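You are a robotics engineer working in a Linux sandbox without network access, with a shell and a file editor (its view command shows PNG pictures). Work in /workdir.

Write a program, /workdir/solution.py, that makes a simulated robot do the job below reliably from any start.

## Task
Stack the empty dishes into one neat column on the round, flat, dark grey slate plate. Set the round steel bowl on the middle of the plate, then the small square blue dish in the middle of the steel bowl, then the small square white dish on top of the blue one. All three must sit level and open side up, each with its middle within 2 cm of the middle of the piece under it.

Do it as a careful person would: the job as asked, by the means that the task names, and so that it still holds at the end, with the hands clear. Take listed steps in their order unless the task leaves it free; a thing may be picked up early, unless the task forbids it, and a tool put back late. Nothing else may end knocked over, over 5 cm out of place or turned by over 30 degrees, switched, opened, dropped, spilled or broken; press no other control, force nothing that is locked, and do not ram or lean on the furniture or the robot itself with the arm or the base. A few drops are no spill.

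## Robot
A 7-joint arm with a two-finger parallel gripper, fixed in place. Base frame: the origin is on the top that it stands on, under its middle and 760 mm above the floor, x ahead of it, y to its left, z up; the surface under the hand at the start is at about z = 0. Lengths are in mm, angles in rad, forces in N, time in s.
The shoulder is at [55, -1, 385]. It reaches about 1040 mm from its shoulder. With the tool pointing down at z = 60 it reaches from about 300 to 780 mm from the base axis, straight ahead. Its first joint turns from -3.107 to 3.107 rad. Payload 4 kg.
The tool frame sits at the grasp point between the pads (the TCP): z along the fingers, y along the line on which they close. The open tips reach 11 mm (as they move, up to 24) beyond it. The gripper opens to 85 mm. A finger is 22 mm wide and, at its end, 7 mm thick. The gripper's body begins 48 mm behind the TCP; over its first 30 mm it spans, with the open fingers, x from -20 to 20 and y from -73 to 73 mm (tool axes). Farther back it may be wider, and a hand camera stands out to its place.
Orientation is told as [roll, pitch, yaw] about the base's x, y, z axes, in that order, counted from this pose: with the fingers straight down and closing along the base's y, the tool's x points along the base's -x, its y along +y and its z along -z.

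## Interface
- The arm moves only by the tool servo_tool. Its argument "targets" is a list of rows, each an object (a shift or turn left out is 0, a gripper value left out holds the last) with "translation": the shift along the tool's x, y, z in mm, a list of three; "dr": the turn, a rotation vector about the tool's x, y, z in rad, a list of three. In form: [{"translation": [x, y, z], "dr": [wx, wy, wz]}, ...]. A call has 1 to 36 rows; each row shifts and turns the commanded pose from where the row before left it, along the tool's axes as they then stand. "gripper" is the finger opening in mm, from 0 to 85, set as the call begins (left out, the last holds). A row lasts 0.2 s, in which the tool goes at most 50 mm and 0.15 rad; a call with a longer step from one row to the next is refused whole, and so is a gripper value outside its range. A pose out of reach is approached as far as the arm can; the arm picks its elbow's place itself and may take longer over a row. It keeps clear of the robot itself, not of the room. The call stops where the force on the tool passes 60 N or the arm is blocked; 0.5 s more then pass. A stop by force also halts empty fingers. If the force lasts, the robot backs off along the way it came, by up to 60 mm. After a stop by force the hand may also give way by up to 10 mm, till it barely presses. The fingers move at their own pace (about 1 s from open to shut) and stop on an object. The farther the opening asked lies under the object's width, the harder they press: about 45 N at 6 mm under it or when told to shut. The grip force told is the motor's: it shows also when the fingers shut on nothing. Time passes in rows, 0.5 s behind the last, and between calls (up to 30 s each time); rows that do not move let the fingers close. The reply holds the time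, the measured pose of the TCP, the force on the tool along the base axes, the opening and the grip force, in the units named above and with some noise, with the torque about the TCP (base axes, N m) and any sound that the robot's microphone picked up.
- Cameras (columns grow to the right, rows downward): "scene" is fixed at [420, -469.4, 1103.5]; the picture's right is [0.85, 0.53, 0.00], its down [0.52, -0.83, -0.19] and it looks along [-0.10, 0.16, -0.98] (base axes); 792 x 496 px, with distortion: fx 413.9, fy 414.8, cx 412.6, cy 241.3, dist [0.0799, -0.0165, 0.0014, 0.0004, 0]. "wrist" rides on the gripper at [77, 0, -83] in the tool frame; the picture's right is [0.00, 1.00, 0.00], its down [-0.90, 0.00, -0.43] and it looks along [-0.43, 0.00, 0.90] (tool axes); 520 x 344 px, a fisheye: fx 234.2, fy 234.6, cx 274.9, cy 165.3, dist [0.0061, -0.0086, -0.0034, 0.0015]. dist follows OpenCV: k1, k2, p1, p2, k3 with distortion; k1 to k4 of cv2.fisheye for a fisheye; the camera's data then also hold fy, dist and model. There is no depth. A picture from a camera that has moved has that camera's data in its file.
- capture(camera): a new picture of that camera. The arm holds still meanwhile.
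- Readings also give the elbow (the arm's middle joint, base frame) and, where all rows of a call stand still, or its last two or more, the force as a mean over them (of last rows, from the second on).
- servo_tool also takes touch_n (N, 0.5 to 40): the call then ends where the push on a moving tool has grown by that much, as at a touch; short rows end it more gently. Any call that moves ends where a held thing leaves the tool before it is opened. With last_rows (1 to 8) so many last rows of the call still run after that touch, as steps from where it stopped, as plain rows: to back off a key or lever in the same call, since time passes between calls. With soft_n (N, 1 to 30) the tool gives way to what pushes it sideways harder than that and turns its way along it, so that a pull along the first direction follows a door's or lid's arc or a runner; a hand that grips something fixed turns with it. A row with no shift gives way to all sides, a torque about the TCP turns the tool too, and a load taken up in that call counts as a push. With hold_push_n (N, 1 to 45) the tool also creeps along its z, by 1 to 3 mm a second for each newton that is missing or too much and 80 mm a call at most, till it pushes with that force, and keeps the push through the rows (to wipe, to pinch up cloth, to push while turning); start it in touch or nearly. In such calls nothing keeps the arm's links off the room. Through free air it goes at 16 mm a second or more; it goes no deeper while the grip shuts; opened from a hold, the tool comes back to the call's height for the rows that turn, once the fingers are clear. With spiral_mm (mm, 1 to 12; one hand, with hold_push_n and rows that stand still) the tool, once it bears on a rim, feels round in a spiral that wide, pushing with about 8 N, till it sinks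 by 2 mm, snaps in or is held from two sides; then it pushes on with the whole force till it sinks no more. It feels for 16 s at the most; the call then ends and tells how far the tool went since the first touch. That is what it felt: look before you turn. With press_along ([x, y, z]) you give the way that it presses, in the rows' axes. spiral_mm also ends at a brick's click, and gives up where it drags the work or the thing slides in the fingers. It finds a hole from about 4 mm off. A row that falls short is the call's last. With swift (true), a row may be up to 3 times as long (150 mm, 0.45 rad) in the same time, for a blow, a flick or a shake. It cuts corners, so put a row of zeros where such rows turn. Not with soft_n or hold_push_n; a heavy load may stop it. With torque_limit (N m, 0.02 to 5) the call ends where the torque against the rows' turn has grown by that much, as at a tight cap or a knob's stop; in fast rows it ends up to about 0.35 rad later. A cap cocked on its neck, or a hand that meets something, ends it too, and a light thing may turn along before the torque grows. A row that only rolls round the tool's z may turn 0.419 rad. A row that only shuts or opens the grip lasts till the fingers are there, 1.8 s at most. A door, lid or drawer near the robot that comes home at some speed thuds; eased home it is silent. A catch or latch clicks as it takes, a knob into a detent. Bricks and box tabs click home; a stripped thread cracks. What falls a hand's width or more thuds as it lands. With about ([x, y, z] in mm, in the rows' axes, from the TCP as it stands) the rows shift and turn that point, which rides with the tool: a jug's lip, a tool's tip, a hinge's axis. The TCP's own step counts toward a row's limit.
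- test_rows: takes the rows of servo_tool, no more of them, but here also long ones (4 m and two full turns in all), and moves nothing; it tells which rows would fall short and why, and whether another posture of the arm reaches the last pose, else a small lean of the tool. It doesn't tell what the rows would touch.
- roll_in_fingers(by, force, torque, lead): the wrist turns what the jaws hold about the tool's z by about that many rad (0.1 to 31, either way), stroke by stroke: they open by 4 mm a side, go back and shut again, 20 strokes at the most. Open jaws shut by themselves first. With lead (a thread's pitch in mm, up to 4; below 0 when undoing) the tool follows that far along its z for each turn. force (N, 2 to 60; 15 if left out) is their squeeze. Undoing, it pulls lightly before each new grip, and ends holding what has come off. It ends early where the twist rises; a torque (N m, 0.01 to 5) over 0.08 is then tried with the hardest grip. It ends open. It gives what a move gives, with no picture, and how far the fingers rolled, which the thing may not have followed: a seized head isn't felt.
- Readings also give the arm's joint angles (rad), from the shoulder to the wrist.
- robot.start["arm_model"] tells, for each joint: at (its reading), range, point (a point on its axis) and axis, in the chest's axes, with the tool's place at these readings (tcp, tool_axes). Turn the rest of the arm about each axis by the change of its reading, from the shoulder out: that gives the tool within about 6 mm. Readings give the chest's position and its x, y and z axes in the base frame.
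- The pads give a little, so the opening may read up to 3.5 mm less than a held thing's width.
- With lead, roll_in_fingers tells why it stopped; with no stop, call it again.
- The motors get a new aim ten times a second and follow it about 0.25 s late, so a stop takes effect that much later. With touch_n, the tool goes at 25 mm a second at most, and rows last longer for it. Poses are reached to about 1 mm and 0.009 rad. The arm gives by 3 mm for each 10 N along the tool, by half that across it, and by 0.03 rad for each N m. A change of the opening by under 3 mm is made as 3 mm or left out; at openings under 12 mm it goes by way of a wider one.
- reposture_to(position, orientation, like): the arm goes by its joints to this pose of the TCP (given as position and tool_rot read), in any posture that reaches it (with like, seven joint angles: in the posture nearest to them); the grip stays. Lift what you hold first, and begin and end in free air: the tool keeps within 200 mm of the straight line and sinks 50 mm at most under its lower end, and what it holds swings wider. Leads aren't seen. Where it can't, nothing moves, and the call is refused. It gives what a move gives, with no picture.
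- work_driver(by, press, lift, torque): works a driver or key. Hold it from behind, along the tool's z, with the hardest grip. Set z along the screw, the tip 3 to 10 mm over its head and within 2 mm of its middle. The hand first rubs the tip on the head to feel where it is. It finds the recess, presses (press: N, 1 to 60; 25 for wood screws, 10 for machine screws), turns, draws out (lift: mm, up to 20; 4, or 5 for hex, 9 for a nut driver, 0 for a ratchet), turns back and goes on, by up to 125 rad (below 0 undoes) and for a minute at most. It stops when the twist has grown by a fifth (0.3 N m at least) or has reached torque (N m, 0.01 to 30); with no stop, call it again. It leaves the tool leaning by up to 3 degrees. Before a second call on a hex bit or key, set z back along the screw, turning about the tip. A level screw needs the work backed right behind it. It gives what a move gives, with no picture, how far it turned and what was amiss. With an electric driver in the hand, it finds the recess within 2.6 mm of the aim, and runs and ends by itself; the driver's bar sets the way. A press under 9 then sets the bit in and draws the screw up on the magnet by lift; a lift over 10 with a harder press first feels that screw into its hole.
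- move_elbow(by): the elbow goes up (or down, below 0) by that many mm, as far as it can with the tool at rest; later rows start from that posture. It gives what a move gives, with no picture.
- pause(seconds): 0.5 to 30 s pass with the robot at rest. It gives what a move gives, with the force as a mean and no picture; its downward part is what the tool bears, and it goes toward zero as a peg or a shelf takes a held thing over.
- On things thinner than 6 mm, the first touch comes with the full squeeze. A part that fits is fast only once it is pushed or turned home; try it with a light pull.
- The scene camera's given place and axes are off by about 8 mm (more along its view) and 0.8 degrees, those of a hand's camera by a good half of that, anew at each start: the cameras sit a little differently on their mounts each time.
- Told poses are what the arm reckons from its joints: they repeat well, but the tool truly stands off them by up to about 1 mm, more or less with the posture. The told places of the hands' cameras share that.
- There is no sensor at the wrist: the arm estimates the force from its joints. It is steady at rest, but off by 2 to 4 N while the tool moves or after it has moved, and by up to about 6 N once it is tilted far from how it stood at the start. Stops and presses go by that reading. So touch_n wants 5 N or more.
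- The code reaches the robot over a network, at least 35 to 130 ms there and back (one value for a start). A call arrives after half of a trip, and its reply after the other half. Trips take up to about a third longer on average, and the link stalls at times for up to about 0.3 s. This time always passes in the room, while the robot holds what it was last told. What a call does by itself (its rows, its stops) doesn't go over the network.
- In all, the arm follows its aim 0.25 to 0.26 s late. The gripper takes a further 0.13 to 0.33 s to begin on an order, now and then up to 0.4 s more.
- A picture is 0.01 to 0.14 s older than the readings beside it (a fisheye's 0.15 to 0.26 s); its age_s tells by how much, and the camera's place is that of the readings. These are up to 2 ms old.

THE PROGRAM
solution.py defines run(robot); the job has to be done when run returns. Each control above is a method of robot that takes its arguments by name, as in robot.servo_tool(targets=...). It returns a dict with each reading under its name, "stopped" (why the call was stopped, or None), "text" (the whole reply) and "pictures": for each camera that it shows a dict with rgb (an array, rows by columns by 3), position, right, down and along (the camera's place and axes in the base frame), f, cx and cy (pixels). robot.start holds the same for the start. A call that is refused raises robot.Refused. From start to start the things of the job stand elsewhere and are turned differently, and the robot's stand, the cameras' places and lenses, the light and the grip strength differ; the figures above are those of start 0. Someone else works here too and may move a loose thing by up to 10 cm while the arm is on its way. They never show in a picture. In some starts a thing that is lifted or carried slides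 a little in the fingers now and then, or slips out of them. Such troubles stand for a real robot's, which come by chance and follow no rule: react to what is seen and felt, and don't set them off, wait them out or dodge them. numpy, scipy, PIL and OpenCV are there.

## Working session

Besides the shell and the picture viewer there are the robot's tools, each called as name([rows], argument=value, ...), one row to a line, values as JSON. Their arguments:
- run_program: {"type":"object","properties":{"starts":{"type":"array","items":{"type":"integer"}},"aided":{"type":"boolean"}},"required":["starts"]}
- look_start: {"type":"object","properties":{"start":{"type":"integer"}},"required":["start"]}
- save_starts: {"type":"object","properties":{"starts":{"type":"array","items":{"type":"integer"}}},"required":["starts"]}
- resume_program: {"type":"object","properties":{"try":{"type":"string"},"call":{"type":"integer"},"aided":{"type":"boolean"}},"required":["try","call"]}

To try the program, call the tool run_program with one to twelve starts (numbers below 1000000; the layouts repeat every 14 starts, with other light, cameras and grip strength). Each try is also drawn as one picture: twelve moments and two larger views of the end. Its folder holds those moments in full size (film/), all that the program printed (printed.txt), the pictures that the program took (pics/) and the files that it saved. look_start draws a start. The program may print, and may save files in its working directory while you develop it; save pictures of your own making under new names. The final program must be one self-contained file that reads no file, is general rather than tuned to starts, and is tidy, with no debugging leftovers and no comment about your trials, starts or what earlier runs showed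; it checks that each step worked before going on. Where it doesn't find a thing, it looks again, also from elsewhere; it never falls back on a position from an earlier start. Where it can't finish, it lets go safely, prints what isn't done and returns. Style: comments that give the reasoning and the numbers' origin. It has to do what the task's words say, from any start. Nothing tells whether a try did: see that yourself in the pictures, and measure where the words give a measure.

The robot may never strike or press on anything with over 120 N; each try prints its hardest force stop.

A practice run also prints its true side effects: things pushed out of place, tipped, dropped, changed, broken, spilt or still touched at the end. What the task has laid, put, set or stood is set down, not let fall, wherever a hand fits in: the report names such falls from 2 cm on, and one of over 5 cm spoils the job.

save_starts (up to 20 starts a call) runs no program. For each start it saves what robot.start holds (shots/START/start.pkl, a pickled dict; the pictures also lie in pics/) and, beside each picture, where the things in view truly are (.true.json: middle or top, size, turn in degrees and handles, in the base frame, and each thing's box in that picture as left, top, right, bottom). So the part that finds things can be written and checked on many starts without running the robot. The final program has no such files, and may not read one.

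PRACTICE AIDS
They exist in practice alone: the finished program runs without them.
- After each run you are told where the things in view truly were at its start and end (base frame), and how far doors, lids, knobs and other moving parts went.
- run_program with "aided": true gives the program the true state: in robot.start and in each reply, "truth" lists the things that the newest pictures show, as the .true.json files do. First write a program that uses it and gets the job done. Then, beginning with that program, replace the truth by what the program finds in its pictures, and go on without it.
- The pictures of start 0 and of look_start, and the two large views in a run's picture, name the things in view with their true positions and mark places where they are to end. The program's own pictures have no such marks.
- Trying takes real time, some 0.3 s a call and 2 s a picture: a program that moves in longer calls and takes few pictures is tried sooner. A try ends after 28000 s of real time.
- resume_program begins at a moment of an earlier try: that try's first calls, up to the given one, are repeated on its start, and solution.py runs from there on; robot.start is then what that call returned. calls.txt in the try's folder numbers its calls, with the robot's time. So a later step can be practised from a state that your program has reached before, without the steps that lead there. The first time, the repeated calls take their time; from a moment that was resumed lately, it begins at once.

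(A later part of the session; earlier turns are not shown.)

```bash
cd /workdir/dev; cat p1_vision.py
```

```text
# -------------------------------------------------------------------- seeing

# The rings that show as sharp edges, read off pictures: half width, height, and
# the range of slopes of the line of sight (positive: from outside the wall) in
# which a ring stands out against something behind it.
DISH_RINGS = [(39.8, 13.5, -9, 0.15), (36.5, 13.5, -0.2, 9), (39.0, 4.0, 0.15, 9)]
RINGS = {
    "plate": [(75.0, 6.0, -9, 0.1), (75.0, 2.0, 0.1, 9)],
    "bowl": [(75.0, 42.0, -9, 9), (63.0, 14.5, -9, 0.2), (62.3, 9.0, 0.45, 9)],
    "blue": DISH_RINGS,
    "white": DISH_RINGS,
}
# Brightness, red against blue, and green against both, from R, G and B.
OPPONENT = np.array([[1 / 3, 1 / 3, 1 / 3], [1, 0, -1], [-0.5, 1, -0.5]], np.float32)


@lru_cache
def ring_points(name, count):
    """Points on a thing's rings, their outward normals and their ranges of slope."""
    shape, rings = SHAPES[name], np.array(RINGS[name])
    point, normal = outline(shape.half, shape.corner, count)
    points = [point + (half - shape.half) * normal + [0, 0, z] for half, z in rings[:, :2]]
    return np.concatenate(points), np.tile(normal, (len(rings), 1)), np.repeat(rings[:, 2:], count, 0).T


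def hidden_by(name, points, eye):
    """Which points a thing hides from the eye, both given in the thing's frame.

    A point inside it shows only through its opening; any other is hidden where
    its ray passes the outline of the rim or of the foot.
    """
    shape, z = SHAPES[name], points[..., 2]

    def beside(level):
        level = np.maximum(level, z)
        share = (level - z) / np.maximum(eye[..., 2] - z, 1e-3)
        xy = (points + (eye - points) * share[..., None])[..., :2]
        return outside(xy, shape.half, shape.corner) + (shape.height - level) * np.tan(shape.flare)

    top, foot = beside(shape.height), beside(0.0)
    within = (foot < -1) & (z > shape.floor - 2)
    return (z < shape.height - 2) & np.where(within, top > -shape.wall, (top < 0.5) | (foot < -1))


def sample(image, uv):
    """Bilinear samples of an image at pixels given as complex numbers; 0 outside."""
    flat = uv.reshape(-1, uv.shape[-1])
    out = cv2.remap(image, flat.real.astype(np.float32), flat.imag.astype(np.float32), cv2.INTER_LINEAR)
    return out.reshape(uv.shape + image.shape[2:])


def edge_field(rgb, usable):
    """Thin edges as two channels: the cosine and sine of twice their direction.

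    Doubling the angle makes dark-to-light and light-to-dark alike, and lets
    clutter average to nothing. An edge counts by how far it stands out from
    the slope 2 pixels aside, which drops soft shadows, and as one at the most.
    """
    smooth, light = cv2.GaussianBlur(rgb, (0, 0), 0.7), cv2.GaussianBlur(rgb, (0, 0), 5)
    slope = (cv2.Sobel(smooth, -1, 1, 0) + 1j * cv2.Sobel(smooth, -1, 0, 1)) / (8 * light)
    tensor = ((slope @ OPPONENT.T) ** 2).sum(-1) + 1e-12
    steep = np.sqrt(np.abs(tensor)).astype(np.float32)
    rows, columns = np.indices(steep.shape)
    across = np.sqrt(tensor) / steep
    aside = [sample(steep, columns + 1j * rows + step * across) for step in (1, -1, 2, -2)]
    crest = usable & (steep >= aside[0]) & (steep >= aside[1])
    power = crest * np.maximum(steep - (aside[2] + aside[3]) / 2, 0) ** 2
    field = across ** 2 * power / (power + (0.005 + np.median(steep[usable])) ** 2)
    return np.dstack([field.real, field.imag]).astype(np.float32)


def agreement(edges, uv, normal):
    """How well the edges at pixels agree with the normals there, from -1 to 1."""
    found = sample(edges, uv)
    return found[..., 0] * (normal ** 2).real + found[..., 1] * (normal ** 2).imag


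class View:
    """One picture: its camera, colours and edges."""

    def __init__(self, picture, correction=np.eye(4), tool=None, gap=0.0):
        self.lens = picture
        axes = np.column_stack([picture[key] for key in ("right", "down", "along")])
        self.told = frame(rot(rotvec(axes)), picture["position"])
        self.pose = self.told @ correction
        # In logarithms a colour cast or the light's strength is a mere offset.
        self.rgb = picture["rgb"].astype(np.float32) + 16
        self.colour = np.log(self.rgb) @ OPPONENT.T
        usable = np.ones(self.colour.shape[:2], bool) if tool is None else self.past_fingers(tool, gap)
        self.usable = usable.astype(np.float32)
        self.edges = edge_field(self.rgb, usable)
        self.blurred = 5 * cv2.GaussianBlur(self.edges, (0, 0), 2)

    def past_fingers(self, tool, gap):
        """Pixels inside the fisheye's circle (1.12 rad) that the gripper does not cover.

        Rays are met with the plane of the fingers' near faces, x = 11 mm in the
        tool frame, on which the outline of pads and links was measured.
        """
        rows, columns = np.indices(self.colour.shape[:2])
        d = (columns - self.lens["cx"] + 1j * (rows - self.lens["cy"])) / self.lens["f"]
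        level = d * np.sinc(np.abs(d) / np.pi)
        camera = np.linalg.inv(tool) @ self.pose
        rays = np.dstack([level.real, level.imag, np.cos(np.abs(d))]) @ camera[:3, :3].T
        met = camera[:3, 3] + rays * (11 - camera[0, 3]) / np.minimum(rays[..., :1], -1e-3)
        y, back = np.abs(met[..., 1]), TIP - gap ** 2 / 600 - met[..., 2]
        pads = (back > -3) & (y > gap / 3 - 5) & (y < gap / 2 + 17)
        links = (back > 33) & (y < gap / 2 + 0.9 * back)
        return (np.abs(d) < 1.09) & ~pads & ~links

    def pixels(self, points):
        """Pixels (column + 1j * row) of points in the camera's frame."""
        k, x, y, z = self.lens["dist"], points[..., 0], points[..., 1], points[..., 2]
        if self.lens["model"] == "fisheye":
            r = np.hypot(x, y) + 1e-9
            angle = np.minimum(np.arctan2(r, z), 1.4)
            scale = angle * np.polyval([*k[::-1], 1], angle ** 2) / r
            x, y = x * scale, y * scale
        else:
            x, y = x / np.maximum(z, 1), y / np.maximum(z, 1)
            rr = x * x + y * y
            scale = np.polyval([k[4], k[1], k[0], 1], np.minimum(rr, 2))
            x, y = (x * scale + 2 * k[2] * x * y + k[3] * (rr + 2 * x * x),
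                    y * scale + 2 * k[3] * x * y + k[2] * (rr + 2 * y * y))
        return self.lens["cx"] + self.lens["f"] * x + 1j * (self.lens["cy"] + self.lens["fy"] * y)

    def project(self, points):
        return self.pixels(apply(np.linalg.inv(self.pose), points))

    def shows(self, points, uv, blockers):
        """Which points are in the picture and hidden by none of blockers, a list of (name, pose)."""
        shown = sample(self.usable, uv) > 0.9
        for name, pose in blockers:
            back = np.linalg.inv(pose)
            shown &= ~hidden_by(name, apply(back, points), apply(back, self.pose[None, :3, 3]))
        return shown

    def trace(self, name, poses, blockers, count=64):
        """Pixels and normals of a thing's rings at each pose, and which of them show."""
        points, normals, (least, most) = ring_points(name, count)
        world = apply(poses, points)
        uv = self.project(world)
        along = self.project(apply(poses, points + np.cross([0, 0, 1.0], normals))) - uv
        sight = apply(np.linalg.inv(poses), self.pose[None, :3, 3]) - points
        slope = (sight * normals).sum(-1) / np.maximum(sight[..., 2], 1e-3)
        shown = self.shows(world, uv, blockers) & (slope > least) & (slope < most)
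        return uv, 1j * along / (np.abs(along) + 1e-9), shown


def twist(values):
    """Poses from shifts (the first three values) and rotation vectors."""
    return frame(rot(values[..., 3:]), values[..., :3])


def fit(sights, place, values, widths):
    """Pull model rings onto nearby edges; returns the values and the support.

    sights lists (view, name, blockers); place turns a stack of values into a
    stack of poses for each sight. The values are scaled so that each is
    expected within about 1, which holds those that the edges leave open. widths
    is how far (pixels) each round looks across a ring. The support is the share
    of the shown ring that lies on an edge.
    """
    nudges = np.r_[np.zeros((1, len(values))), 1e-3 * np.eye(len(values))]
    for width in widths:
        offsets = np.linspace(-2.5, 2.5, 1 + 2 * int(5 * width)) * width
        normal_matrix, pull, found = np.eye(len(values)), -values, []
        for (view, name, blockers), poses in zip(sights, place(values + nudges)):
            uv, normal, shown = view.trace(name, poses, blockers)
            uv, normal = uv[:, shown[0]], normal[0, shown[0]]
            if not len(normal):
                continue
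            strength = agreement(view.edges, uv[0, :, None] + offsets * normal[:, None], normal[:, None])
            strength = np.maximum(strength, 0) * np.exp(-0.5 * (offsets / width) ** 2)
            miss = strength ** 4 @ offsets / ((strength ** 4).sum(1) + 1e-9)
            slope = ((uv[1:] - uv[0]) / normal).real / 1e-3
            weight = strength.max(1) / (2 * width) ** 2
            normal_matrix += slope * weight @ slope.T
            pull = pull + slope * weight @ miss
            found.extend(strength.max(1))
        values = values + np.linalg.solve(normal_matrix, pull)
    return values, np.sum(found) / (len(found) + 15 * len(sights))


def about(pose, spread, pivot=None):
    """A placing function: pose, shifted and turned by spread in the pivot's frame."""
    pivot = pose if pivot is None else pivot
    return lambda values: pivot @ twist(values * spread) @ np.linalg.inv(pivot) @ pose


def fallen(middle):
    """A placing function for a thing that fell at middle and may lean on another.

    Its low edge rests on the table or at most some 35 mm higher, on the stack.
    """
    def place(values):
        lean = values[:, 3:5] * 0.35
        height = np.abs(values[:, 2]) * 18 + 40 * np.sin(np.linalg.norm(lean, axis=1))
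        origin = np.c_[middle + values[:, :2] * 30, height]
        return frame(rot(np.c_[lean, 0 * height]), origin) @ upright([0, 0, 0], values[:, 5] * 0.6)
    return place


def locate(views, name, place, blockers=(), rounds=1, tries=600):
    """The pose among place(values) that fits the views best, and its support.

    Scattered values are rated on blurred edges; in further rounds the best
    tenth of them is scattered again, more narrowly. The best few are fitted.
    """
    random = np.random.default_rng(0)
    values = random.normal(size=(tries, 6))
    for scatter in np.geomspace(0.4, 0.05, rounds):
        rating, poses = 0, place(values)
        for view in views:
            uv, normal, shown = view.trace(name, poses, blockers, 32)
            rating += (agreement(view.blurred, uv, normal) * shown).sum(1) / (shown.sum(1) + 10)
        best = values[np.argsort(-rating)[:tries // 10]]
        values = np.repeat(best, 10, 0) + scatter * random.normal(size=values.shape)
    fits = [fit([(view, name, blockers) for view in views], lambda v: [place(v)] * len(views),
                start, [3, 2, 2, 1.5, 1, 1, 1]) for start in [np.zeros(6), *best[:6]]]
    values, support = max(fits, key=lambda f: f[1] - 0.003 * f[0] @ f[0])
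    return place(values[None])[0], support


def search(view, name, middle, reach, level=0.0):
    """Level poses within reach of middle whose rim matches edges, the best first.

    The picture is redrawn as seen from straight above at the rim's height,
    where the rim has its true size, and compared with it at every place and turn.
    """
    shape, step = SHAPES[name], 2.5
    span = np.arange(-reach - 100, reach + 100, step)
    x, y = np.meshgrid(middle[0] + span, middle[1] + span)
    uv = view.project(np.dstack([x, y, np.full(x.shape, level + shape.height)]))
    usable = sample(view.usable, uv) > 0.99
    if not usable.any():
        return []
    edges = 2.5 * cv2.GaussianBlur(edge_field(sample(view.rgb, uv) + 1, usable), (0, 0), 1)
    yaws = np.radians(np.arange(0, 90, 6)) if name in SQUARE else [0.0]
    points, normals = outline(shape.half - shape.wall / 3, shape.corner, 160)
    size, scores = int(80 / step), []
    for yaw in yaws:
        cells = size + np.round(apply(upright([0, 0, 0], yaw), points) / step).astype(int)
        doubled = ((normals[:, 0] + 1j * normals[:, 1]) * np.exp(1j * yaw)) ** 2
        rim = np.zeros((2 * size + 1, 2 * size + 1, 2), np.float32)
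        np.add.at(rim, (cells[:, 1], cells[:, 0]), np.c_[doubled.real, doubled.imag] / len(points))
        scores.append(sum(cv2.filter2D(edges[..., i], -1, rim[..., i]) for i in (0, 1)))
    score, turn = np.max(scores, 0), np.argmax(scores, 0)
    peaks = (score == cv2.dilate(score, np.ones((13, 13)))) & (score > 0.1)
    peaks &= np.hypot(x - middle[0], y - middle[1]) < reach
    return [(score[i, j], upright([x[i, j], y[i, j], level], yaws[turn[i, j]]))
            for i, j in np.argwhere(peaks)[np.argsort(-score[peaks])]]


def colours(view, name, pose, offsets, z, blockers=()):
    """The colours that show on outlines at offsets from a thing's rim, at height z."""
    shape = SHAPES[name]
    point, normal = outline(shape.half, shape.corner, 48)
    points = apply(pose, np.concatenate([point + offset * normal + [0, 0, z] for offset in offsets]))
    uv = view.project(points)
    return sample(view.colour, uv)[view.shows(points, uv, blockers)]


def inside_colour(view, name, pose, blockers=()):
    shape = SHAPES[name]
    seen = colours(view, name, pose, shape.half * np.array([-0.1, -0.3, -0.6]), shape.floor, blockers)
    return np.median(seen, 0) if len(seen) > 10 else np.full(3, np.nan)


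def around_colours(view, name, pose, blockers=()):
    return colours(view, name, pose, [12, 20], 0, blockers)


def palette_of(view, plate):
    """A camera's colours of the grey plate and of the top around it."""
    return inside_colour(view, "plate", plate), np.median(around_colours(view, "plate", plate), 0)


def suits(view, name, pose, palette, blockers=()):
    """Whether the colours at a pose are the thing's own.

    The plate is 0.6 darker than the top around it (in log units). Against its
    grey, the bowl is 0.3 or more lighter, and the warmth below is about -0.2
    on the blue dish and +0.2 on the white one.
    """
    inside = inside_colour(view, name, pose, blockers)
    if name == "plate":
        around = around_colours(view, name, pose, blockers)
        return len(around) > 10 and np.median(around[:, 0]) - inside[0] > 0.3
    light, red, _ = inside - palette[0]
    warmth = red + 0.25 * (light - 0.5)
    return {"bowl": light > 0.15, "blue": warmth < 0, "white": warmth > 0}[name]


def survey(view, name, palette):
    """The likeliest pose of a thing anywhere in the arm's reach, and its rating.

    Edges count most; standing on a top like that around the plate counts too,
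    which sets the thing apart from look-alikes among the desk's clutter.
    """
    best = None, 0.0
    for score, pose in search(view, name, [0, 0], 1150)[:12]:
        place = about(pose, [3, 3, 0, 0, 0, 0.05])
        values, support = fit([(view, name, ())], lambda v: [place(v)], np.zeros(6), [1.5, 1, 1])
        pose = place(values)
        around = around_colours(view, name, pose)
        if len(around) > 10 and suits(view, name, pose, palette):
            ground = np.median(around, 0) if name == "plate" else palette[1]
            alike = np.exp(-0.5 * (((around - ground) / [0.35, 0.15, 0.04]) ** 2).sum(1)).sum() / 96
            best = max(best, (pose, support + (score + alike) / 2), key=lambda b: b[1])
    return best
```

```bash
cd /workdir/dev; cat p2_plan.py p3_drive.py
```

```text
# ------------------------------------------------------------------ planning

TIP = 24.0  # the shut fingers end this far beyond the TCP
# Balls (x, y, z, radius in the tool frame) that enclose the hand: its body,
# the fingers' links, the camera, the housing above it and the box opposite.
HAND = np.array([
    [0, 0, -245, 45], [0, 0, -185, 43], [0, 0, -125, 42], [0, 0, -85, 38],
    [0, 38, -52, 23], [0, -38, -52, 23], [84, 0, -95, 22], [55, 0, -95, 16],
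    [60, 30, -160, 22], [60, -30, -160, 22], [-52, 0, -100, 22]], float)
# The robot's stand, measured in pictures: a slab that overhangs a round foot,
# and a mast with a camera head, which the first joint must not swing through.
SLAB_MIDDLE, SLAB_HALF = np.array([19.0, 44.0, 86.0]), np.array([108.0, 173.0, 15.0])
FOOT_RADIUS = 106.0
MAST, MAST_RADIUS = np.array([-55.0, 152.0]), 36.0
HEAD_MIDDLE, HEAD_HALF = np.array([-32.0, 140.0, 795.0]), np.array([36.0, 55.0, 48.0])
# Changes of bearing above this lead round the stand and over other things.
WIDE_SWING = 1.2
OVER_SLAB = 125.0  # a height at which a held thing clears the slab


def finger_balls(gap):
    """Balls along both fingers at an opening, in the tool frame."""
    return np.array([[x, side * (gap / 2 + r - 2), z, r] for side in (1, -1)
                     for x in (6, -6) for z, r in ((TIP - 6, 6), (2, 7), (-16, 11))], float)


def stand_distance(points):
    slab, head = outside(points - SLAB_MIDDLE, SLAB_HALF, 0), outside(points - HEAD_MIDDLE, HEAD_HALF, 0)
    foot = np.maximum(np.linalg.norm(points[..., :2], axis=-1) - FOOT_RADIUS,
                      points[..., 2] - SLAB_MIDDLE[2])
    mast = np.linalg.norm(points[..., :2] - MAST, axis=-1) - MAST_RADIUS
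    mast = np.maximum(mast, SLAB_MIDDLE[2] - points[..., 2])
    return np.minimum.reduce([slab, foot, mast, head])


def thing_distance(points, name, pose):
    """Distance from a thing as a solid block; for the bowl, from its wall alone."""
    shape = SHAPES[name]
    local = (points - pose[:3, 3]) @ pose[:3, :3]
    above = local[..., 2] - shape.height
    side = outside(local[..., :2], shape.half, shape.corner)
    if name == "bowl":
        side = side - np.minimum(above, 0) * np.tan(shape.flare)
        side = np.abs(side + shape.wall / 2) - shape.wall / 2
    return np.where((side > 0) & (above > 0), np.hypot(side, above), np.maximum(side, above))


class Arm:
    """The arm's kinematics; every method works on a stack of postures."""

    def __init__(self, start):
        model = start["arm_model"]
        chest = frame(np.transpose(start["chest axes"]), start["chest position"])
        self.at = np.array(model["at"])
        self.low, self.high = np.array(model["range"]).T
        self.points = apply(chest, np.array(model["point"]))
        axes = np.array(model["axis"]) @ chest[:3, :3].T
        self.axes = axes / np.linalg.norm(axes, axis=1, keepdims=True)
        self.tool = chest @ frame(rot(rotvec(np.transpose(model["tool_axes"]))), model["tcp"])
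        self.pivot = self.points[0, :2]
        self.hand_length = np.linalg.norm(self.tool[:3, 3] - self.points[5])

    def forward(self, q):
        """The joints' points and axes and the tool's pose."""
        turn, offset = np.tile(np.eye(3), (len(q), 1, 1)), np.zeros((len(q), 3))
        points, axes = np.empty((len(q), 7, 3)), np.empty((len(q), 7, 3))
        for j in range(7):
            points[:, j], axes[:, j] = turn @ self.points[j] + offset, turn @ self.axes[j]
            turn = turn @ rot(np.outer(q[:, j] - self.at[j], self.axes[j]))
            offset = points[:, j] - turn @ self.points[j]
        return points, axes, frame(turn, offset) @ self.tool

    def bearing(self, xy):
        """Angle about the first joint, with its jump placed at the mast."""
        d, mast = xy - self.pivot, MAST - self.pivot
        back = np.arctan2(mast[1], mast[0]) - np.pi
        return back + wrap(np.arctan2(d[..., 1], d[..., 0]) - back)

    def solve(self, poses, q, steps, settle=0.0):
        """Damped least squares from q on; returns the postures and their misses.

        The spare freedom keeps joints off their ends and, with settle, the
        elbow up. A radian counts as 300 mm, the length of the hand.
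        """
        for step in range(steps + 1):
            points, axes, tool = self.forward(q)
            error = np.c_[(poses[:, :3, 3] - tool[:, :3, 3]) / 300,
                          rotvec(poses[:, :3, :3] @ np.swapaxes(tool[:, :3, :3], 1, 2))]
            if step == steps:
                return q, 300 * np.linalg.norm(error, axis=1)
            jac_t = np.concatenate([np.cross(axes, tool[:, None, :3, 3] - points) / 300, axes], 2)
            jac = np.swapaxes(jac_t, 1, 2)
            pull = 0.15 * (np.exp((self.low - q) / 0.2) - np.exp((q - self.high) / 0.2))
            pull[:, 3] = 0
            pull[:, [2, 4]] -= settle * q[:, [2, 4]] * [1, 0.15]
            pull *= step < steps - 2
            error = error - np.einsum("nij,nj->ni", jac, pull)
            dq = pull + (jac_t @ np.linalg.solve(jac @ jac_t + 2e-4 * np.eye(6), error[..., None]))[..., 0]
            dq /= np.maximum(1, np.abs(dq).max(1, keepdims=True) / 0.3)
            q = np.clip(q + dq, self.low + 0.03, self.high - 0.03)

    def natural(self, poses):
        """Elbow-up postures for tool poses, and their misses."""
        wrist = poses[:, :3, 3] - self.hand_length * poses[:, :3, 2]
        bearing = self.bearing(wrist[:, :2])
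        q = np.tile([0, 0.7, 0, 1.7, 0, 0.7, 0.0], (len(poses), 1))
        q[:, 0] = np.maximum(bearing, self.low[0] + 0.3)
        q[:, 6] = wrap(yaw_of(poses) - bearing)
        q, _ = self.solve(poses, q, 24, settle=0.3)
        return self.solve(poses, q, 6)

    def track(self, paths, q):
        """Postures along paths (path, step, 4, 4) that begin at q, and the worst misses."""
        q = np.broadcast_to(q, (len(paths), 7))
        postures, worst = [], np.zeros(len(paths))
        for step in range(paths.shape[1]):
            q, miss = self.solve(paths[:, step], q, 4)
            postures.append(q)
            worst = np.maximum(worst, miss)
        return np.stack(postures, 1), worst

    def clearance(self, q, gap, things):
        """Least distance of arm and hand from the table, the stand and things.

        things lists (name, pose). The fingers work within millimetres of them
        and of the table, so they are given 8 mm of credit.
        """
        points, axes, tool = self.forward(q)
        share = np.linspace(0.25, 1, 4)[:, None]
        shoulder, elbow, wrist = (points[:, j, None] for j in (1, 3, 5))
        fingers = finger_balls(gap)
        balls = np.concatenate([
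            shoulder + share[1:] * (elbow - shoulder), elbow + share * (wrist - elbow),
            wrist + axes[:, 5, None] * [[45], [-45]],
            apply(tool, np.r_[HAND, fingers][:, :3])], 1)
        radii = np.r_[[55] * 3, [48] * 6, HAND[:, 3], fingers[:, 3]]
        credit = np.r_[np.zeros(len(radii) - len(fingers)), np.full(len(fingers), 8.0)]
        room = np.minimum(stand_distance(balls), balls[..., 2] + 3 * credit)
        column = np.linalg.norm(balls[:, 4:, :2] - self.pivot, axis=-1) - 50
        room[:, 4:] = np.minimum(room[:, 4:], np.maximum(column, balls[:, 4:, 2] - shoulder[..., 2] - 50))
        for name, pose in things:
            room = np.minimum(room, thing_distance(balls, name, pose) + credit)
        return (room - radii).min(1)

    def strain(self, q, room):
        """Cost of postures: joints near their ends, a swung-out elbow, little room."""
        margin = np.minimum(q - self.low, self.high - q)
        scale = np.array([0.2, 0.15, 0.3, 0.1, 0.3, 0.15, 0.4])
        cost = 6 * np.exp(-margin / scale).sum(1) + 0.3 * q[:, 2] ** 2 + 0.1 * q[:, 4] ** 2
        return np.where(room > 6, cost + 6 * np.exp(-np.maximum(room, 0) / 10), np.inf)

    def rate(self, poses, gap, things):
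        """Natural postures for tool poses and their costs (infinite: no way)."""
        q, miss = self.natural(poses)
        cost = self.strain(q, self.clearance(q, gap, things))
        return q, np.where(miss < 1, cost, np.inf)


def pinch(shape, roll, side):
    """Tool pose, in a thing's frame, that pinches its wall on the +x side.

    The pads lie flat on the wall, so the thing hangs level. They may be rolled
    on it, which leans the hand along the wall for reach; side (+1 or -1) tells
    which finger is outside. The pads' (22 mm wide) lowest corner stays 2 mm
    over the floor, and the patch they cover is centred on the wall.
    """
    sin, cos = np.sin(shape.flare), np.cos(shape.flare)
    normal, down = side * np.array([cos, 0, -sin]), np.array([-sin, 0, -cos])
    axes = np.c_[np.cross(normal, down), normal, down] @ rot([0, roll, 0])
    bite = 0.4 * (shape.height - shape.floor)
    height = shape.floor + 2 + (bite * np.cos(roll) + 11 * abs(np.sin(roll))) * cos
    radius = shape.half - shape.wall / 2 - (shape.height - height) * sin / cos
    return frame(axes, np.array([radius, 0, height]) - (TIP - bite) * axes[:, 2])


def up_wall(name, grip, length):
    """A grip (the tool's pose in a thing's frame) drawn up along the pinched wall."""
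    flare, pads = SHAPES[name].flare, (grip @ shift(z=TIP - 4))[:2, 3]
    return shift(*(length * np.sin(flare) * pads / np.linalg.norm(pads)), length * np.cos(flare)) @ grip


def line(a, b, count):
    """Poses from a (left out) to b; both may be stacks. Steps are the last stack axis."""
    a, b = np.broadcast_arrays(a, b)
    turn = rotvec(np.swapaxes(a[..., :3, :3], -1, -2) @ b[..., :3, :3])
    return np.stack([frame(a[..., :3, :3] @ rot(s * turn), (1 - s) * a[..., :3, 3] + s * b[..., :3, 3])
                     for s in np.arange(1, count + 1) / count], -3)


def girth(name):
    """Radius of the circle that holds a thing."""
    shape = SHAPES[name]
    return (shape.half - shape.corner) * np.sqrt(2) + shape.corner


def lift_off(name, pose, things):
    """A thing's poses on a first small lift, out from under the slab or the bowl's rim."""
    middle = pose[:2, 3]
    corner = SLAB_MIDDLE[:2] + np.clip(middle - SLAB_MIDDLE[:2], -SLAB_HALF[:2], SLAB_HALF[:2])
    roofs = [(corner, 12.0)] + [(other[:2, 3], girth(kind)) for kind, other in things
                                if kind == "bowl" and apart(pose, other) > girth(kind)]
    out = np.zeros(2)
    for point, radius in roofs:
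        distance = max(np.linalg.norm(middle - point), 1e-6)
        out += (middle - point) / distance * max(0.0, girth(name) + radius - distance)
    return np.array([shift(z=5) @ pose, shift(*out, 18) @ pose])


def carry_places(arm, name, start, goal, things, least):
    """Places for a held thing from over start to over goal.

    They follow an arc about the first joint at the height least, so that a slip
    is a short fall, and rise to pass 22 mm over other things, which allows for
    a sag in the fingers. On a wide swing the arc keeps to 270 mm (clear of the
    stand, short of the desk's things) and to a height above the stand's slab.
    """
    ends = np.array([start[:2, 3], goal[:2, 3]])
    radius, bearing = np.linalg.norm(ends - arm.pivot, axis=1), arm.bearing(ends)
    swing = abs(bearing[1] - bearing[0])
    s = np.linspace(0, 1, 48 if swing > WIDE_SWING else 24)
    r, b = np.interp(s, [0, 1], radius), np.interp(s, [0, 1], bearing)
    height = np.full(len(s), max(least, goal[2, 3] + 24))
    if swing > WIDE_SWING:
        r += (270 - r) * np.minimum(1, swing * np.minimum(s, 1 - s) / 0.4)
        height[np.minimum(s, 1 - s) * swing > 0.3] = OVER_SLAB
    places = arm.pivot + r[:, None] * np.c_[np.cos(b), np.sin(b)]
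    for kind, pose in things:
        gap = np.linalg.norm(places - pose[:2, 3], axis=1) - girth(kind) - girth(name) - 10
        top = pose[2, 3] + SHAPES[kind].height + girth(kind) * np.sin(tilt_of(pose))
        height = np.maximum(height, top + 22 - np.maximum(gap, 0))
    height = (height - np.linalg.norm(places - places[:, None], axis=-1)).max(1)
    return np.c_[places, height]


# -------------------------------------------------------------------- moving

TOOL_DOWN = np.diag([-1.0, 1.0, -1.0])
STILL = {"translation": [0, 0, 0], "dr": [0, 0, 0]}
# Largest step (mm, rad) in a row of 0.2 s: with an empty hand, with a load,
# close to other things, and when feeling for a touch.
BRISK, GENTLE, SLOW, CREEP = (45.0, 0.14), (24.0, 0.09), (12.0, 0.05), (4.0, 0.03)


class Driver:
    """Moves the arm along planned poses and checks that it got there."""

    def __init__(self, robot):
        self.robot, self.arm = robot, Arm(robot.start)
        self.heading = np.zeros(3)  # the way the hand went when it was last stopped
        self.note(robot.start)

    def note(self, reply):
        axes = Rotation.from_euler("xyz", reply["tool_rot"]).as_matrix() @ TOOL_DOWN
        self.pose = frame(axes, reply["position"])
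        self.q = np.array(reply["joint angles"])
        self.gap = reply["finger_gap"]
        return reply["stopped"]

    def rows(self, poses):
        steps = np.linalg.inv(np.concatenate([[self.pose], poses[:-1]])) @ poses
        return [{"translation": s[:3, 3].tolist(), "dr": rotvec(s[:3, :3]).tolist()} for s in steps]

    def legs(self, poses, pace):
        """Evenly timed poses along a path, in legs of one call that start and end softly."""
        poses = np.concatenate([[self.pose], np.reshape(poses, (-1, 4, 4))])
        steps = np.linalg.inv(poses[:-1]) @ poses[1:]
        turns = rotvec(steps[:, :3, :3])
        spans = 1e-6 + np.maximum(np.linalg.norm(steps[:, :3, 3], axis=1) / pace[0],
                                  np.linalg.norm(turns, axis=1) / pace[1])
        clock = np.r_[0, np.cumsum(spans)]
        count = int(np.ceil(1.3 * clock[-1] / 33))
        rows = int(np.ceil(1.3 * clock[-1] / count))
        u = np.arange(1, rows + 1) / rows
        u -= 0.3 * np.sin(2 * np.pi * u) / (2 * np.pi)
        for leg in range(count):
            time = (leg + u) * clock[-1] / count
            i = np.clip(np.searchsorted(clock, time) - 1, 0, len(spans) - 1)
            part = ((time - clock[i]) / spans[i])[:, None]
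            yield poses[i] @ frame(rot(part * turns[i]), part * steps[i, :3, 3])

    def can_follow(self, poses):
        """Ask the robot whether its own choice of postures gets along a path."""
        picks = np.unique(np.linspace(0, len(poses) - 1, 30).round().astype(int))
        return "short" not in self.robot.test_rows(targets=self.rows(poses[picks]))["text"]

    def follow(self, poses, pace, **options):
        """Go along poses. Two still rows let the hand settle for a picture."""
        for leg in list(self.legs(poses, pace)):
            stopped = self.note(self.robot.servo_tool(targets=self.rows(leg) + [STILL] * 2, **options))
            if stopped:
                way = np.gradient(np.concatenate([leg[:1], leg])[:, :3, 3], axis=0)[1:]
                way = way[np.argmin(np.linalg.norm(leg[:, :3, 3] - self.pose[:3, 3], axis=1))]
                self.heading = way / GENTLE[0]
                raise Trouble(stopped)
            miss = np.linalg.inv(self.pose) @ leg[-1]
            if np.linalg.norm(miss[:3, 3]) > 6 or np.linalg.norm(rotvec(miss[:3, :3])) > 0.05:
                raise Trouble("the arm fell short of a pose")

    def feel(self, goal, force, slack=2.0):
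        """Creep to goal, stopping at a touch; returns how far from goal it ended.

        The force reading drifts in motion, so a touch more than slack short of
        the goal is tried once more: only a real one comes again.
        """
        self.heading = np.zeros(3)
        for _ in range(2):
            for leg in list(self.legs(goal, CREEP)):
                stopped = self.note(self.robot.servo_tool(targets=self.rows(leg), touch_n=force))
                if stopped:
                    break
            short = np.linalg.norm(goal[:3, 3] - self.pose[:3, 3])
            if short < slack or "left the tool" in str(stopped):
                break
        return short

    def grip(self, gap):
        self.note(self.robot.servo_tool(targets=[STILL], gripper=gap))

    def holding(self):
        """Whether a wall is between the shut fingers: 3 to 5 mm, against 0 on nothing."""
        return 1.2 < self.gap < 10

    def reposture(self, q):
        pose = self.arm.forward(q[None])[2][0]
        angles = Rotation.from_matrix(pose[:3, :3] @ TOOL_DOWN).as_euler("xyz")
        try:
            stopped = self.note(self.robot.reposture_to(
                position=pose[:3, 3].tolist(), orientation=angles.tolist(), like=q.tolist()))
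        except self.robot.Refused as refusal:
            raise Trouble(str(refusal))
        if stopped:
            raise Trouble(stopped)

    def travel(self, goal, gap, things):
        """Take the empty hand to the posture goal, clear of the stand and things.

        The way is straight in the joints, which also unwinds the wrist: direct
        if there is room, else raised at both ends, and on a wide swing with the
        arm tucked in high and close to the stand.
        """
        arm, ends = self.arm, np.array([self.q, goal])
        poses = arm.forward(ends)[2]
        lifted = poses.copy()
        lifted[:, 2, 3] = np.maximum(poses[:, 2, 3], 220)
        raised = arm.solve(lifted, ends, 12)[0]
        tucked = np.array([[q[0], 0.1, 0, 2.1, 0, 0.95, q[6]] for q in ends])
        ways = [[], list(raised), [raised[0], *tucked, raised[1]]]
        if abs(ends[1, 0] - ends[0, 0]) > WIDE_SWING:
            ways = ways[2:]
        best = None
        for vias in ways:
            stops = [ends[0], *vias, ends[1]]
            path = np.concatenate([np.linspace(a, b, 2 + int(np.abs(b - a).max() / 0.06))[1:]
                                   for a, b in zip(stops, stops[1:])])
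            room = arm.clearance(path, gap, things)
            spare = room.min() - min(30, room[0] - 3, room[-1] - 3)
            if best is None or spare > best[0]:
                best = spare, path, room.min()
            if spare >= 0:
                break
        spare, path, room = best
        if room < 3 and spare < -10:
            raise Trouble("no clear way for the arm")
        poses = arm.forward(path)[2]
        if self.can_follow(poses):
            self.follow(poses, BRISK, gripper=gap)
        else:
            self.grip(gap)
            for q in path[::-8][::-1]:
                self.reposture(q)
        # The robot picks its elbow itself; set it right where it has strayed.
        if np.abs(self.q - goal)[[0, 2, 6]].max() > 0.7:
            self.reposture(goal)
```

```bash
cd /workdir/dev; cat p4_task.py
```

```text
# ------------------------------------------------------------------- the job

LOOK_BACK = 110.0  # from this far behind a grasp the hand camera sees the whole thing
HOVER = 45.0  # this far over a grasp the fingertips clear even the bowl's rim
# Openings that leave 12 mm or more on both sides of a wall, and those that let
# go without touching the bowl's wall.
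OPENING = {"bowl": 38.0, "blue": 28.0, "white": 28.0}
RELEASE = {"bowl": 30.0, "blue": 18.0, "white": 18.0}
# How far off the middle a thing may stand. The task allows 20 mm, but the blue
# dish's corners reach to within 8 mm of the bowl's wall.
OFF_MIDDLE = {"bowl": 10.0, "blue": 7.0, "white": 8.0}
TIPPED = np.radians(4)
SEEN = 0.28  # the support of true fits is 0.35 to 0.65; on the bare top it is 0.1
SURE = 0.92  # survey() rates things in plain view near 1.1, clutter under 0.9
STEPS = 24  # five do the job; the rest are for troubles


class Job:
    """Keeps track of the things, and moves one at a time until all are stacked."""

    def __init__(self, robot):
        self.robot, self.hand = robot, Driver(robot)
        self.arm = self.hand.arm
        self.at = {}  # the best known pose of each thing
        self.home = {}  # where each last stood on the table: a free place for it
        self.doubted = set()  # things that may have fallen, tipped or gone
        self.held, self.hold = None, None  # the thing in hand and its pose in the tool frame
        self.correction = np.eye(4)  # the hand camera's true pose in its told frame
        self.palettes = {}
        self.random, self.troubles = np.random.default_rng(0), 0

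    def others(self, *names):
        return [(name, pose) for name, pose in self.at.items() if name not in names]

    def seat(self, name):
        """Where a thing belongs: on the bowl's floor, or on top of the thing under it."""
        under = SHAPES[UNDER[name]]
        return self.at[UNDER[name]] @ shift(z=under.floor if UNDER[name] == "bowl" else under.height)

    def seated(self, name):
        if name in self.doubted or not {name, UNDER[name]} <= self.at.keys():
            return False
        pose, seat = self.at[name], self.seat(name)
        return (apart(pose, seat) < OFF_MIDDLE[name] and abs(pose[2, 3] - seat[2, 3]) < 4
                and tilt_of(pose) < TIPPED)

    def load_of(self, name):
        """The things that lie in or on a thing, from the bottom up."""
        return [other for other in UNDER if other != name and {name, other} <= self.at.keys()
                and apart(self.at[other], self.at[name]) < girth(name)
                and self.at[other][2, 3] > self.at[name][2, 3] + 3]

    # Looking

    def picture(self, camera="wrist"):
        lens = self.robot.capture(camera=camera)["pictures"][camera]
        if camera == "scene":
            return View(lens)
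        return View(lens, self.correction, self.hand.pose, self.hand.gap)

    def look_down_on(self, name, height, heading):
        """Take a hand picture from over a thing; where reach is short, the hand leans out."""
        point = self.at[name][:3, 3] * [1, 1, 0]
        options = [(lean, turn) for lean in np.radians([0, 15, -15, 30, -30, 45]) for turn in (0, 0.4, -0.4)]
        poses = np.array([upright(point, self.arm.bearing(point[:2])) @ frame(rot([0, -lean, 0]), [0, 0, 0])
                          @ upright([0, 0, height], heading + turn) @ frame(rot([np.pi, 0, 0]), [0, 0, 0])
                          for lean, turn in options])
        q, cost = self.arm.rate(poses, 85, self.others())
        cost += [(lean / 0.3) ** 2 + (turn / 0.5) ** 2 for lean, turn in options]
        if not np.isfinite(cost.min()):
            raise Trouble(f"no posture to look at the {name} from")
        self.hand.travel(q[np.argmin(cost)], 85, self.others())
        return self.picture()

    def scan(self, camera, view):
        """Note the things without a known place that a wide picture shows for sure.

        Returns the doubtful sightings. The plate comes first: it gives the
        colours by which the others are told.
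        """
        doubtful = []
        for name in SHAPES:
            if name not in self.at and (name == "plate" or camera in self.palettes):
                pose, rating = survey(view, name, self.palettes.get(camera))
                if rating < SURE:
                    doubtful.append((rating, name, pose))
                    continue
                self.at[name] = pose
                if name == "plate" and camera == "scene":
                    self.palettes[camera] = palette_of(view, pose)
        return doubtful

    def search_room(self, name):
        """Look for a thing with both cameras while the arm turns from end to end.

        Each step uncovers what the arm hid before. The hand stays near 480 mm,
        over the tallest things on the desk, and turns back short of the mast.
        """
        doubtful = self.scan("scene", self.picture("scene"))
        here = self.hand.q[0]
        for bearing in np.r_[np.arange(here, -2.9, -0.8), np.arange(-2.8, 1.3, 0.8)]:
            if name in self.at:
                return
            self.hand.travel(np.array([bearing, 0.15, 0, 1.45, 0, 1.3, 0]), 85, self.others())
            for camera in ("scene", "wrist"):
                doubtful += self.scan(camera, self.picture(camera))
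        rating, _, pose = max([(0, name, None), *(d for d in doubtful if d[1] == name)], key=lambda d: d[0])
        if name not in self.at and rating < 0.6:
            raise Trouble(f"the {name} is nowhere to be seen")
        self.at.setdefault(name, pose)

    def levelled(self, name, pose):
        """A pose set level on what is under it: the table, or the thing's seat."""
        on_seat = UNDER.get(name) in self.at and apart(pose, self.seat(name)) < 0.7 * SHAPES[name].half
        return upright([*pose[:2, 3], self.seat(name)[2, 3] * on_seat if on_seat else 0], yaw_of(pose))

    def spot(self, name, views, least=SEEN):
        """Set a thing's pose from close pictures; tells whether they show it.

        It is sought within 170 mm of its last place, since it may have been moved
        by 100 mm and the scene camera may be off by 40. It counts as level
        unless a tilted pose fits clearly better.
        """
        last, blockers = self.at[name], self.others(name)
        levels = {0.0, self.seat(name)[2, 3]} if UNDER.get(name) in self.at else {0.0}
        starts = [last] + [pose for level in levels for _, pose in search(views[0], name, last[:2, 3], 170, level)[:3]]
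        # Until it is calibrated, the camera may be off by 10 mm along its view.
        spread = [4, 4, 0 if "wrist" in self.palettes else 6, 0, 0, 0.06]
        fits = [locate(views, name, about(self.levelled(name, pose), spread), blockers) for pose in starts]
        fits = [(self.levelled(name, pose), support) for pose, support in fits]
        if name != "plate":
            tilted = [locate(views, name, about(last, [3, 3, 3, 0.08, 0.08, 0.05]), blockers, 3)]
            if name in self.doubted:
                tilted.append(locate(views, name, fallen(last[:2, 3]), blockers, 12, 4000))
            fits += [(pose, support - 0.04) for pose, support in tilted
                     if tilt_of(pose) > TIPPED or abs(pose[2, 3] - self.levelled(name, pose)[2, 3]) > 5]
        fits = [(pose, support) for pose, support in fits if support > least
                and any(suits(view, name, pose, self.palettes.get("wrist"), blockers) for view in views)]
        if not fits:
            return False
        pose = max(fits, key=lambda f: f[1])[0]
        # Of the turns that look alike, keep that nearest to the last.
        turn = yaw_of(pose) - yaw_of(last)
        pose = pose @ upright([0, 0, 0], wrap(turn, np.pi / 2) * (name in SQUARE) - turn)
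        if name == "bowl" and apart(pose, last) > 15:
            for other in self.load_of(name):
                self.at[other] = shift(*(pose - last)[:3, 3]) @ self.at[other]
        self.at[name] = pose
        self.doubted.discard(name)
        return True

    def must_spot(self, name, views):
        if not self.spot(name, views):
            self.doubted.add(name)
            raise Trouble(f"the {name} is not where it was")

    def spot_neighbours(self, name, views):
        """Bring up to date the things that the hand has to keep clear of."""
        for other, pose in self.others(name):
            covered = other != "bowl" and self.load_of(other)
            if apart(pose, self.at[name]) < 200 and not covered and other not in self.doubted:
                self.spot(other, views, least=0.4)

    def find(self, name):
        """Look at a thing's last place from two sides, and then all over the room."""
        if name in self.at:
            side = np.copysign(0.7, self.hand.q[6])
            views = [self.look_down_on(name, 150, side), self.look_down_on(name, 170, -side)]
            self.spot_neighbours(name, views)
            if self.spot(name, views):
                return
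            del self.at[name]
        self.doubted.discard(name)
        self.search_room(name)

    def calibrate(self):
        """Find how the hand camera truly sits, from three views of the plate.

        Turning the hand shows the camera's error across its view and changing the
        height that along it. The spreads are the errors told for this camera.
        """
        views, side = [], np.copysign(1.2, self.hand.q[6])
        for height, heading in ((240, side), (130, 0.0), (170, -side)):
            views.append(self.look_down_on("plate", height, heading))
            self.must_spot("plate", views[-1:])
        spread, plate = np.array([3, 3, 6, 0.005, 0.005, 0.005, 10, 10]), self.at["plate"]

        def place(values):
            values = values * spread
            true = plate @ upright(np.c_[values[:, 6:], np.zeros(len(values))])
            return [view.told @ np.linalg.inv(view.told @ twist(values[:, :6])) @ true for view in views]

        sights = [(view, "plate", ()) for view in views]
        values = fit(sights, place, np.zeros(8), [8, 8, 6, 4, 3, 2, 1.5, 1.5, 1, 1, 1])[0]
        for view, pose in zip(views, place(values[None])):
            if locate([view], "plate", about(pose[0], 0))[1] < 0.4:
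                raise Trouble("the views of the plate disagree")
        self.correction = twist((values * spread)[:6])
        self.at["plate"] = plate @ shift(*(values * spread)[6:])
        views[-1].pose = views[-1].told @ self.correction
        self.palettes["wrist"] = palette_of(views[-1], self.at["plate"])
        self.scan("scene", self.picture("scene"))

    def check_hold(self):
        """Measure how the held thing sits: it may have slid or swung between the pads."""
        hand, name = self.hand, self.held
        if not hand.holding():
            raise Trouble(f"the {name} slipped out")
        view, pads = self.picture(), hand.pose @ shift(z=TIP - 4)
        place = about(hand.pose @ self.hold, [3, 0.7, 3, 0.05, 0.08, 0.02], pads)
        pose, support = locate([view], name, place, (), 3, 1500)
        if support < SEEN:
            raise Trouble(f"the {name} does not sit in the fingers as planned")
        self.at[name], self.hold = pose, np.linalg.inv(hand.pose) @ pose
        return view

    # Planning

    def plan_carry(self, name, start, hold, q, goal):
        """Ways from start to goal as (cost, the thing's poses, its end pose), the best first.

        The thing may turn freely on the way, so that the arm stays at ease; but
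        the white dish ends square on the blue one.
        """
        arm, shape, rest = self.arm, SHAPES[name], self.others(name)
        if name == "white":
            turns = wrap(yaw_of(goal) - yaw_of(start), np.pi / 2) + np.arange(-4, 5) * np.pi / 2
        else:
            turns = np.radians(np.arange(-360, 361, 15))
        swing = arm.bearing(goal[:2, 3]) - arm.bearing(start[:2, 3])
        turns = turns[np.abs(turns - swing) < 4]
        ends = upright(goal[:3, 3], yaw_of(start) + turns)
        rim = outline(shape.half, shape.corner, 16)[0]
        for least in (30, OVER_SLAB):
            places = carry_places(arm, name, start, goal, rest, least)
            level = np.stack([upright(places, yaw_of(start) + np.linspace(0, turn, len(places))) for turn in turns])
            paths = np.concatenate([line(start, level[:, 0], 4), level[:, 1:]], 1)
            qs, miss = arm.track(np.concatenate([paths, line(paths[:, -1], ends, 3)], 1) @ np.linalg.inv(hold), q)
            on_way, body = qs[:, :-3].reshape(-1, 7), apply(paths, np.r_[rim, rim + [0, 0, shape.height]])
            room = np.minimum(arm.clearance(on_way, 5, rest), stand_distance(body).min(-1).ravel() + 5)
            cost = arm.strain(on_way, room).reshape(len(turns), -1).max(1)
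            beside = [(other, pose) for other, pose in rest if other == "bowl" or other != UNDER[name]]
            cost += arm.strain(qs[:, -1], arm.clearance(qs[:, -1], RELEASE[name], beside))
            cost += 0.1 * (turns - swing) ** 2 + np.where(miss > 1.5, np.inf, 0)
            for i in np.argsort(cost)[:4]:
                if np.isfinite(cost[i]):
                    yield cost[i], paths[i], ends[i]

    def plan_pick(self, name, goal):
        """The pinch that suits both ends of the move best.

        Returns the posture to look from, and the tool's pose in the thing's
        frame over the wall and on it. After troubles, chance is mixed in so that
        a failing choice is not made for ever.
        """
        arm, shape, pose, rest = self.arm, SHAPES[name], self.at[name], self.others(name)
        options = [(yaw, roll, side) for yaw in np.radians(np.arange(0, 360, 90 if name in SQUARE else 15))
                   for roll in np.radians(np.arange(-50, 51, 10)) for side in (1, -1)]
        grips = np.array([upright([0, 0, 0], yaw) @ pinch(shape, roll, side) for yaw, roll, side in options])
        q, cost = arm.rate(pose @ grips, OPENING[name], rest)
        looks, miss = arm.solve(pose @ grips @ shift(z=-LOOK_BACK), q, 10)
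        cost += 0.5 * arm.strain(looks, arm.clearance(looks, OPENING[name], rest)) + np.where(miss > 1, np.inf, 0)
        cost += [(roll / (0.35 if name in SQUARE else 0.5)) ** 2 for _, roll, _ in options]
        cost += self.random.uniform(0, 0.3 * self.troubles, len(cost))
        lifted, best = lift_off(name, pose, rest)[-1], (np.inf, None)
        for i in np.argsort(cost)[:12]:
            if cost[i] + 0.8 < best[0]:
                start = arm.solve(lifted @ grips[i:i + 1], q[i:i + 1], 10)[0][0]
                carry = next(self.plan_carry(name, lifted, np.linalg.inv(grips[i]), start, goal), [np.inf])
                best = min(best, (cost[i] + carry[0], i), key=lambda b: b[0])
        if best[1] is None:
            self.doubted.add(name)
            raise Trouble(f"no grip on the {name} is in reach")
        return looks[best[1]], grips[best[1]]

    # Handling

    def pick(self, name, goal):
        """Pinch a thing's wall, looking again up to the last 45 mm, and lift it a little."""
        hand = self.hand
        for _ in range(4):
            planned = self.at[name]
            look, grip = self.plan_pick(name, goal)
            hand.travel(look, OPENING[name], self.others())
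            views, rest = [self.picture()], self.others(name)
            self.must_spot(name, views)
            self.spot_neighbours(name, views)
            if not all(close(pose, self.at[other]) for other, pose in [(name, planned), *rest]):
                continue
            hand.follow(self.at[name] @ up_wall(name, grip, HOVER), GENTLE)
            self.must_spot(name, [self.picture()])
            if close(planned, self.at[name]):
                break
        else:
            raise Trouble(f"the {name} does not stay in one place")
        pose = self.at[name]
        self.doubted.add(name)
        hand.follow(pose @ up_wall(name, grip, HOVER), CREEP)
        if hand.feel(pose @ grip, 8) > 4:
            raise Trouble(f"the fingers met something on their way to the {name}")
        hand.grip(0)
        if not hand.holding():
            raise Trouble(f"the fingers shut without the {name}'s wall between them")
        self.held, self.hold = name, np.linalg.inv(hand.pose) @ pose
        lifts = lift_off(name, pose, self.others(name))
        if pose[2, 3] < 1 or name not in self.home:
            self.home[name] = upright(lifts[-1, :3, 3] * [1, 1, 0], yaw_of(pose))
        hand.follow(lifts @ np.linalg.inv(self.hold), SLOW)
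        self.check_hold()

    def carry(self, goal):
        """Bring the held thing over goal; returns the pose in which it is to end there."""
        hand, to_tool = self.hand, np.linalg.inv(self.hold)
        for _, path, end in self.plan_carry(self.held, hand.pose @ self.hold, self.hold, hand.q, goal):
            if hand.can_follow(np.concatenate([path, [end]]) @ to_tool):
                hand.follow(path @ to_tool, GENTLE)
                return end
        raise Trouble(f"no way to carry the {self.held}")

    def carry_to_seat(self):
        """Carry the held thing over its seat, and see from there that the seat is as it was."""
        name = self.held
        for _ in range(3):
            planned = self.seat(name)
            end = self.carry(planned)
            views = [self.check_hold()]
            for under in ("bowl", "blue") if name == "white" else (UNDER[name],):
                self.must_spot(under, views)
                if under != "plate" and not self.seated(under):
                    raise Trouble(f"the {under} is out of place")
            seat = self.seat(name)
            if close(planned, seat):
                return upright(seat[:3, 3], yaw_of(end) + wrap(yaw_of(seat) - yaw_of(planned)))
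        raise Trouble(f"the {UNDER[name]} does not stay in one place")

    def set_down(self, end):
        """Lower the held thing to the pose end until it is felt to stand, and let go."""
        hand, name = self.hand, self.held
        height = (hand.pose @ self.hold)[2, 3] - end[2, 3]
        hand.follow(np.array([shift(z=height), shift(z=16)]) @ end @ np.linalg.inv(self.hold), SLOW)
        self.check_hold()
        tool = end @ np.linalg.inv(self.hold)
        hand.follow(shift(z=16) @ tool, CREEP)
        early = hand.feel(shift(z=-12) @ tool, 6, 16) - 12
        if not hand.holding():
            raise Trouble(f"the {name} slipped out")
        if abs(early) > 10:
            raise Trouble(f"the {name} did not touch down where it should")
        self.let_go(end)
        self.must_spot(name, [self.picture()])
        if tilt_of(self.at[name]) > TIPPED:
            self.doubted.add(name)

    def let_go(self, pose):
        hand, name = self.hand, self.held
        hand.grip(RELEASE[name])
        self.held, self.at[name] = None, pose
        rise = pose @ up_wall(name, np.linalg.inv(pose) @ hand.pose, 30)
        hand.follow(np.array([rise, hand.pose @ shift(z=-LOOK_BACK)]), GENTLE)

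    def put_back(self):
        """Free the hand: set the held thing where it came from, or else straight down."""
        hand = self.hand
        try:
            self.set_down(self.carry(self.home[self.held]))
        except Trouble:
            if not (self.held and hand.holding()):
                raise
            if hand.feel(shift(z=-12 - (hand.pose @ self.hold)[2, 3]) @ hand.pose, 6) < 2:
                raise Trouble(f"there is nothing under the {self.held} to set it on")
            self.let_go(hand.pose @ self.hold)

    def recover(self):
        """After a trouble, note what fell, and back an empty hand out of the things."""
        hand = self.hand
        if self.held and hand.holding():
            return
        if self.held:
            # The arm stops some 25 mm past the place where it lost the thing.
            lost = hand.pose @ self.hold
            self.at[self.held] = upright((lost[:3, 3] - 25 * hand.heading) * [1, 1, 0], yaw_of(lost))
            self.held = None
        elif hand.pose[2, 3] < 100:
            hand.grip(min(hand.gap + 20, 85))
            hand.follow(hand.pose @ shift(z=-80), GENTLE)

    def step(self):
        """Do the next thing that the state of things calls for; tells whether the job is done."""
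        if self.held:
            self.put_back()
            return False
        todo = [name for name in UNDER if not self.seated(name)]
        needed = list(SHAPES)[:list(SHAPES).index(todo[0]) + 1] if todo else SHAPES
        if "wrist" not in self.palettes:
            needed = ["plate"]
        for name in needed:
            if name in self.doubted or name not in self.at:
                self.find(name)
                return False
        if "wrist" not in self.palettes:
            self.calibrate()
        elif not todo:
            views = [self.look_down_on("bowl", 150, 0.7), self.look_down_on("bowl", 190, -0.7)]
            self.must_spot("bowl", views)
            self.must_spot("white", views)
            return all(map(self.seated, UNDER))
        elif self.load_of(todo[0]):
            name = self.load_of(todo[0])[-1]
            self.pick(name, self.home[name])
            self.put_back()
        else:
            self.pick(todo[0], self.seat(todo[0]))
            self.set_down(self.carry_to_seat())
        return False

    def run(self):
        self.scan("scene", View(self.robot.start["pictures"]["scene"]))
        troubled = False
        for _ in range(STEPS):
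            try:
                if troubled:
                    troubled = False
                    self.recover()
                if self.step():
                    print("Done: bowl, blue dish and white dish are stacked on the plate.")
                    return
            except (Trouble, self.robot.Refused) as trouble:
                print("Trouble:", trouble)
                troubled, self.troubles = True, self.troubles + 1
        try:
            self.recover()
            if self.held:
                self.put_back()
        except (Trouble, self.robot.Refused) as trouble:
            print("Trouble:", trouble)
        missing = [f"the {name} on the {UNDER[name]}" for name in UNDER if not self.seated(name)]
        print("Not done:", ", ".join(missing) or "the last look at the stack")


def run(robot):
    Job(robot).run()
```

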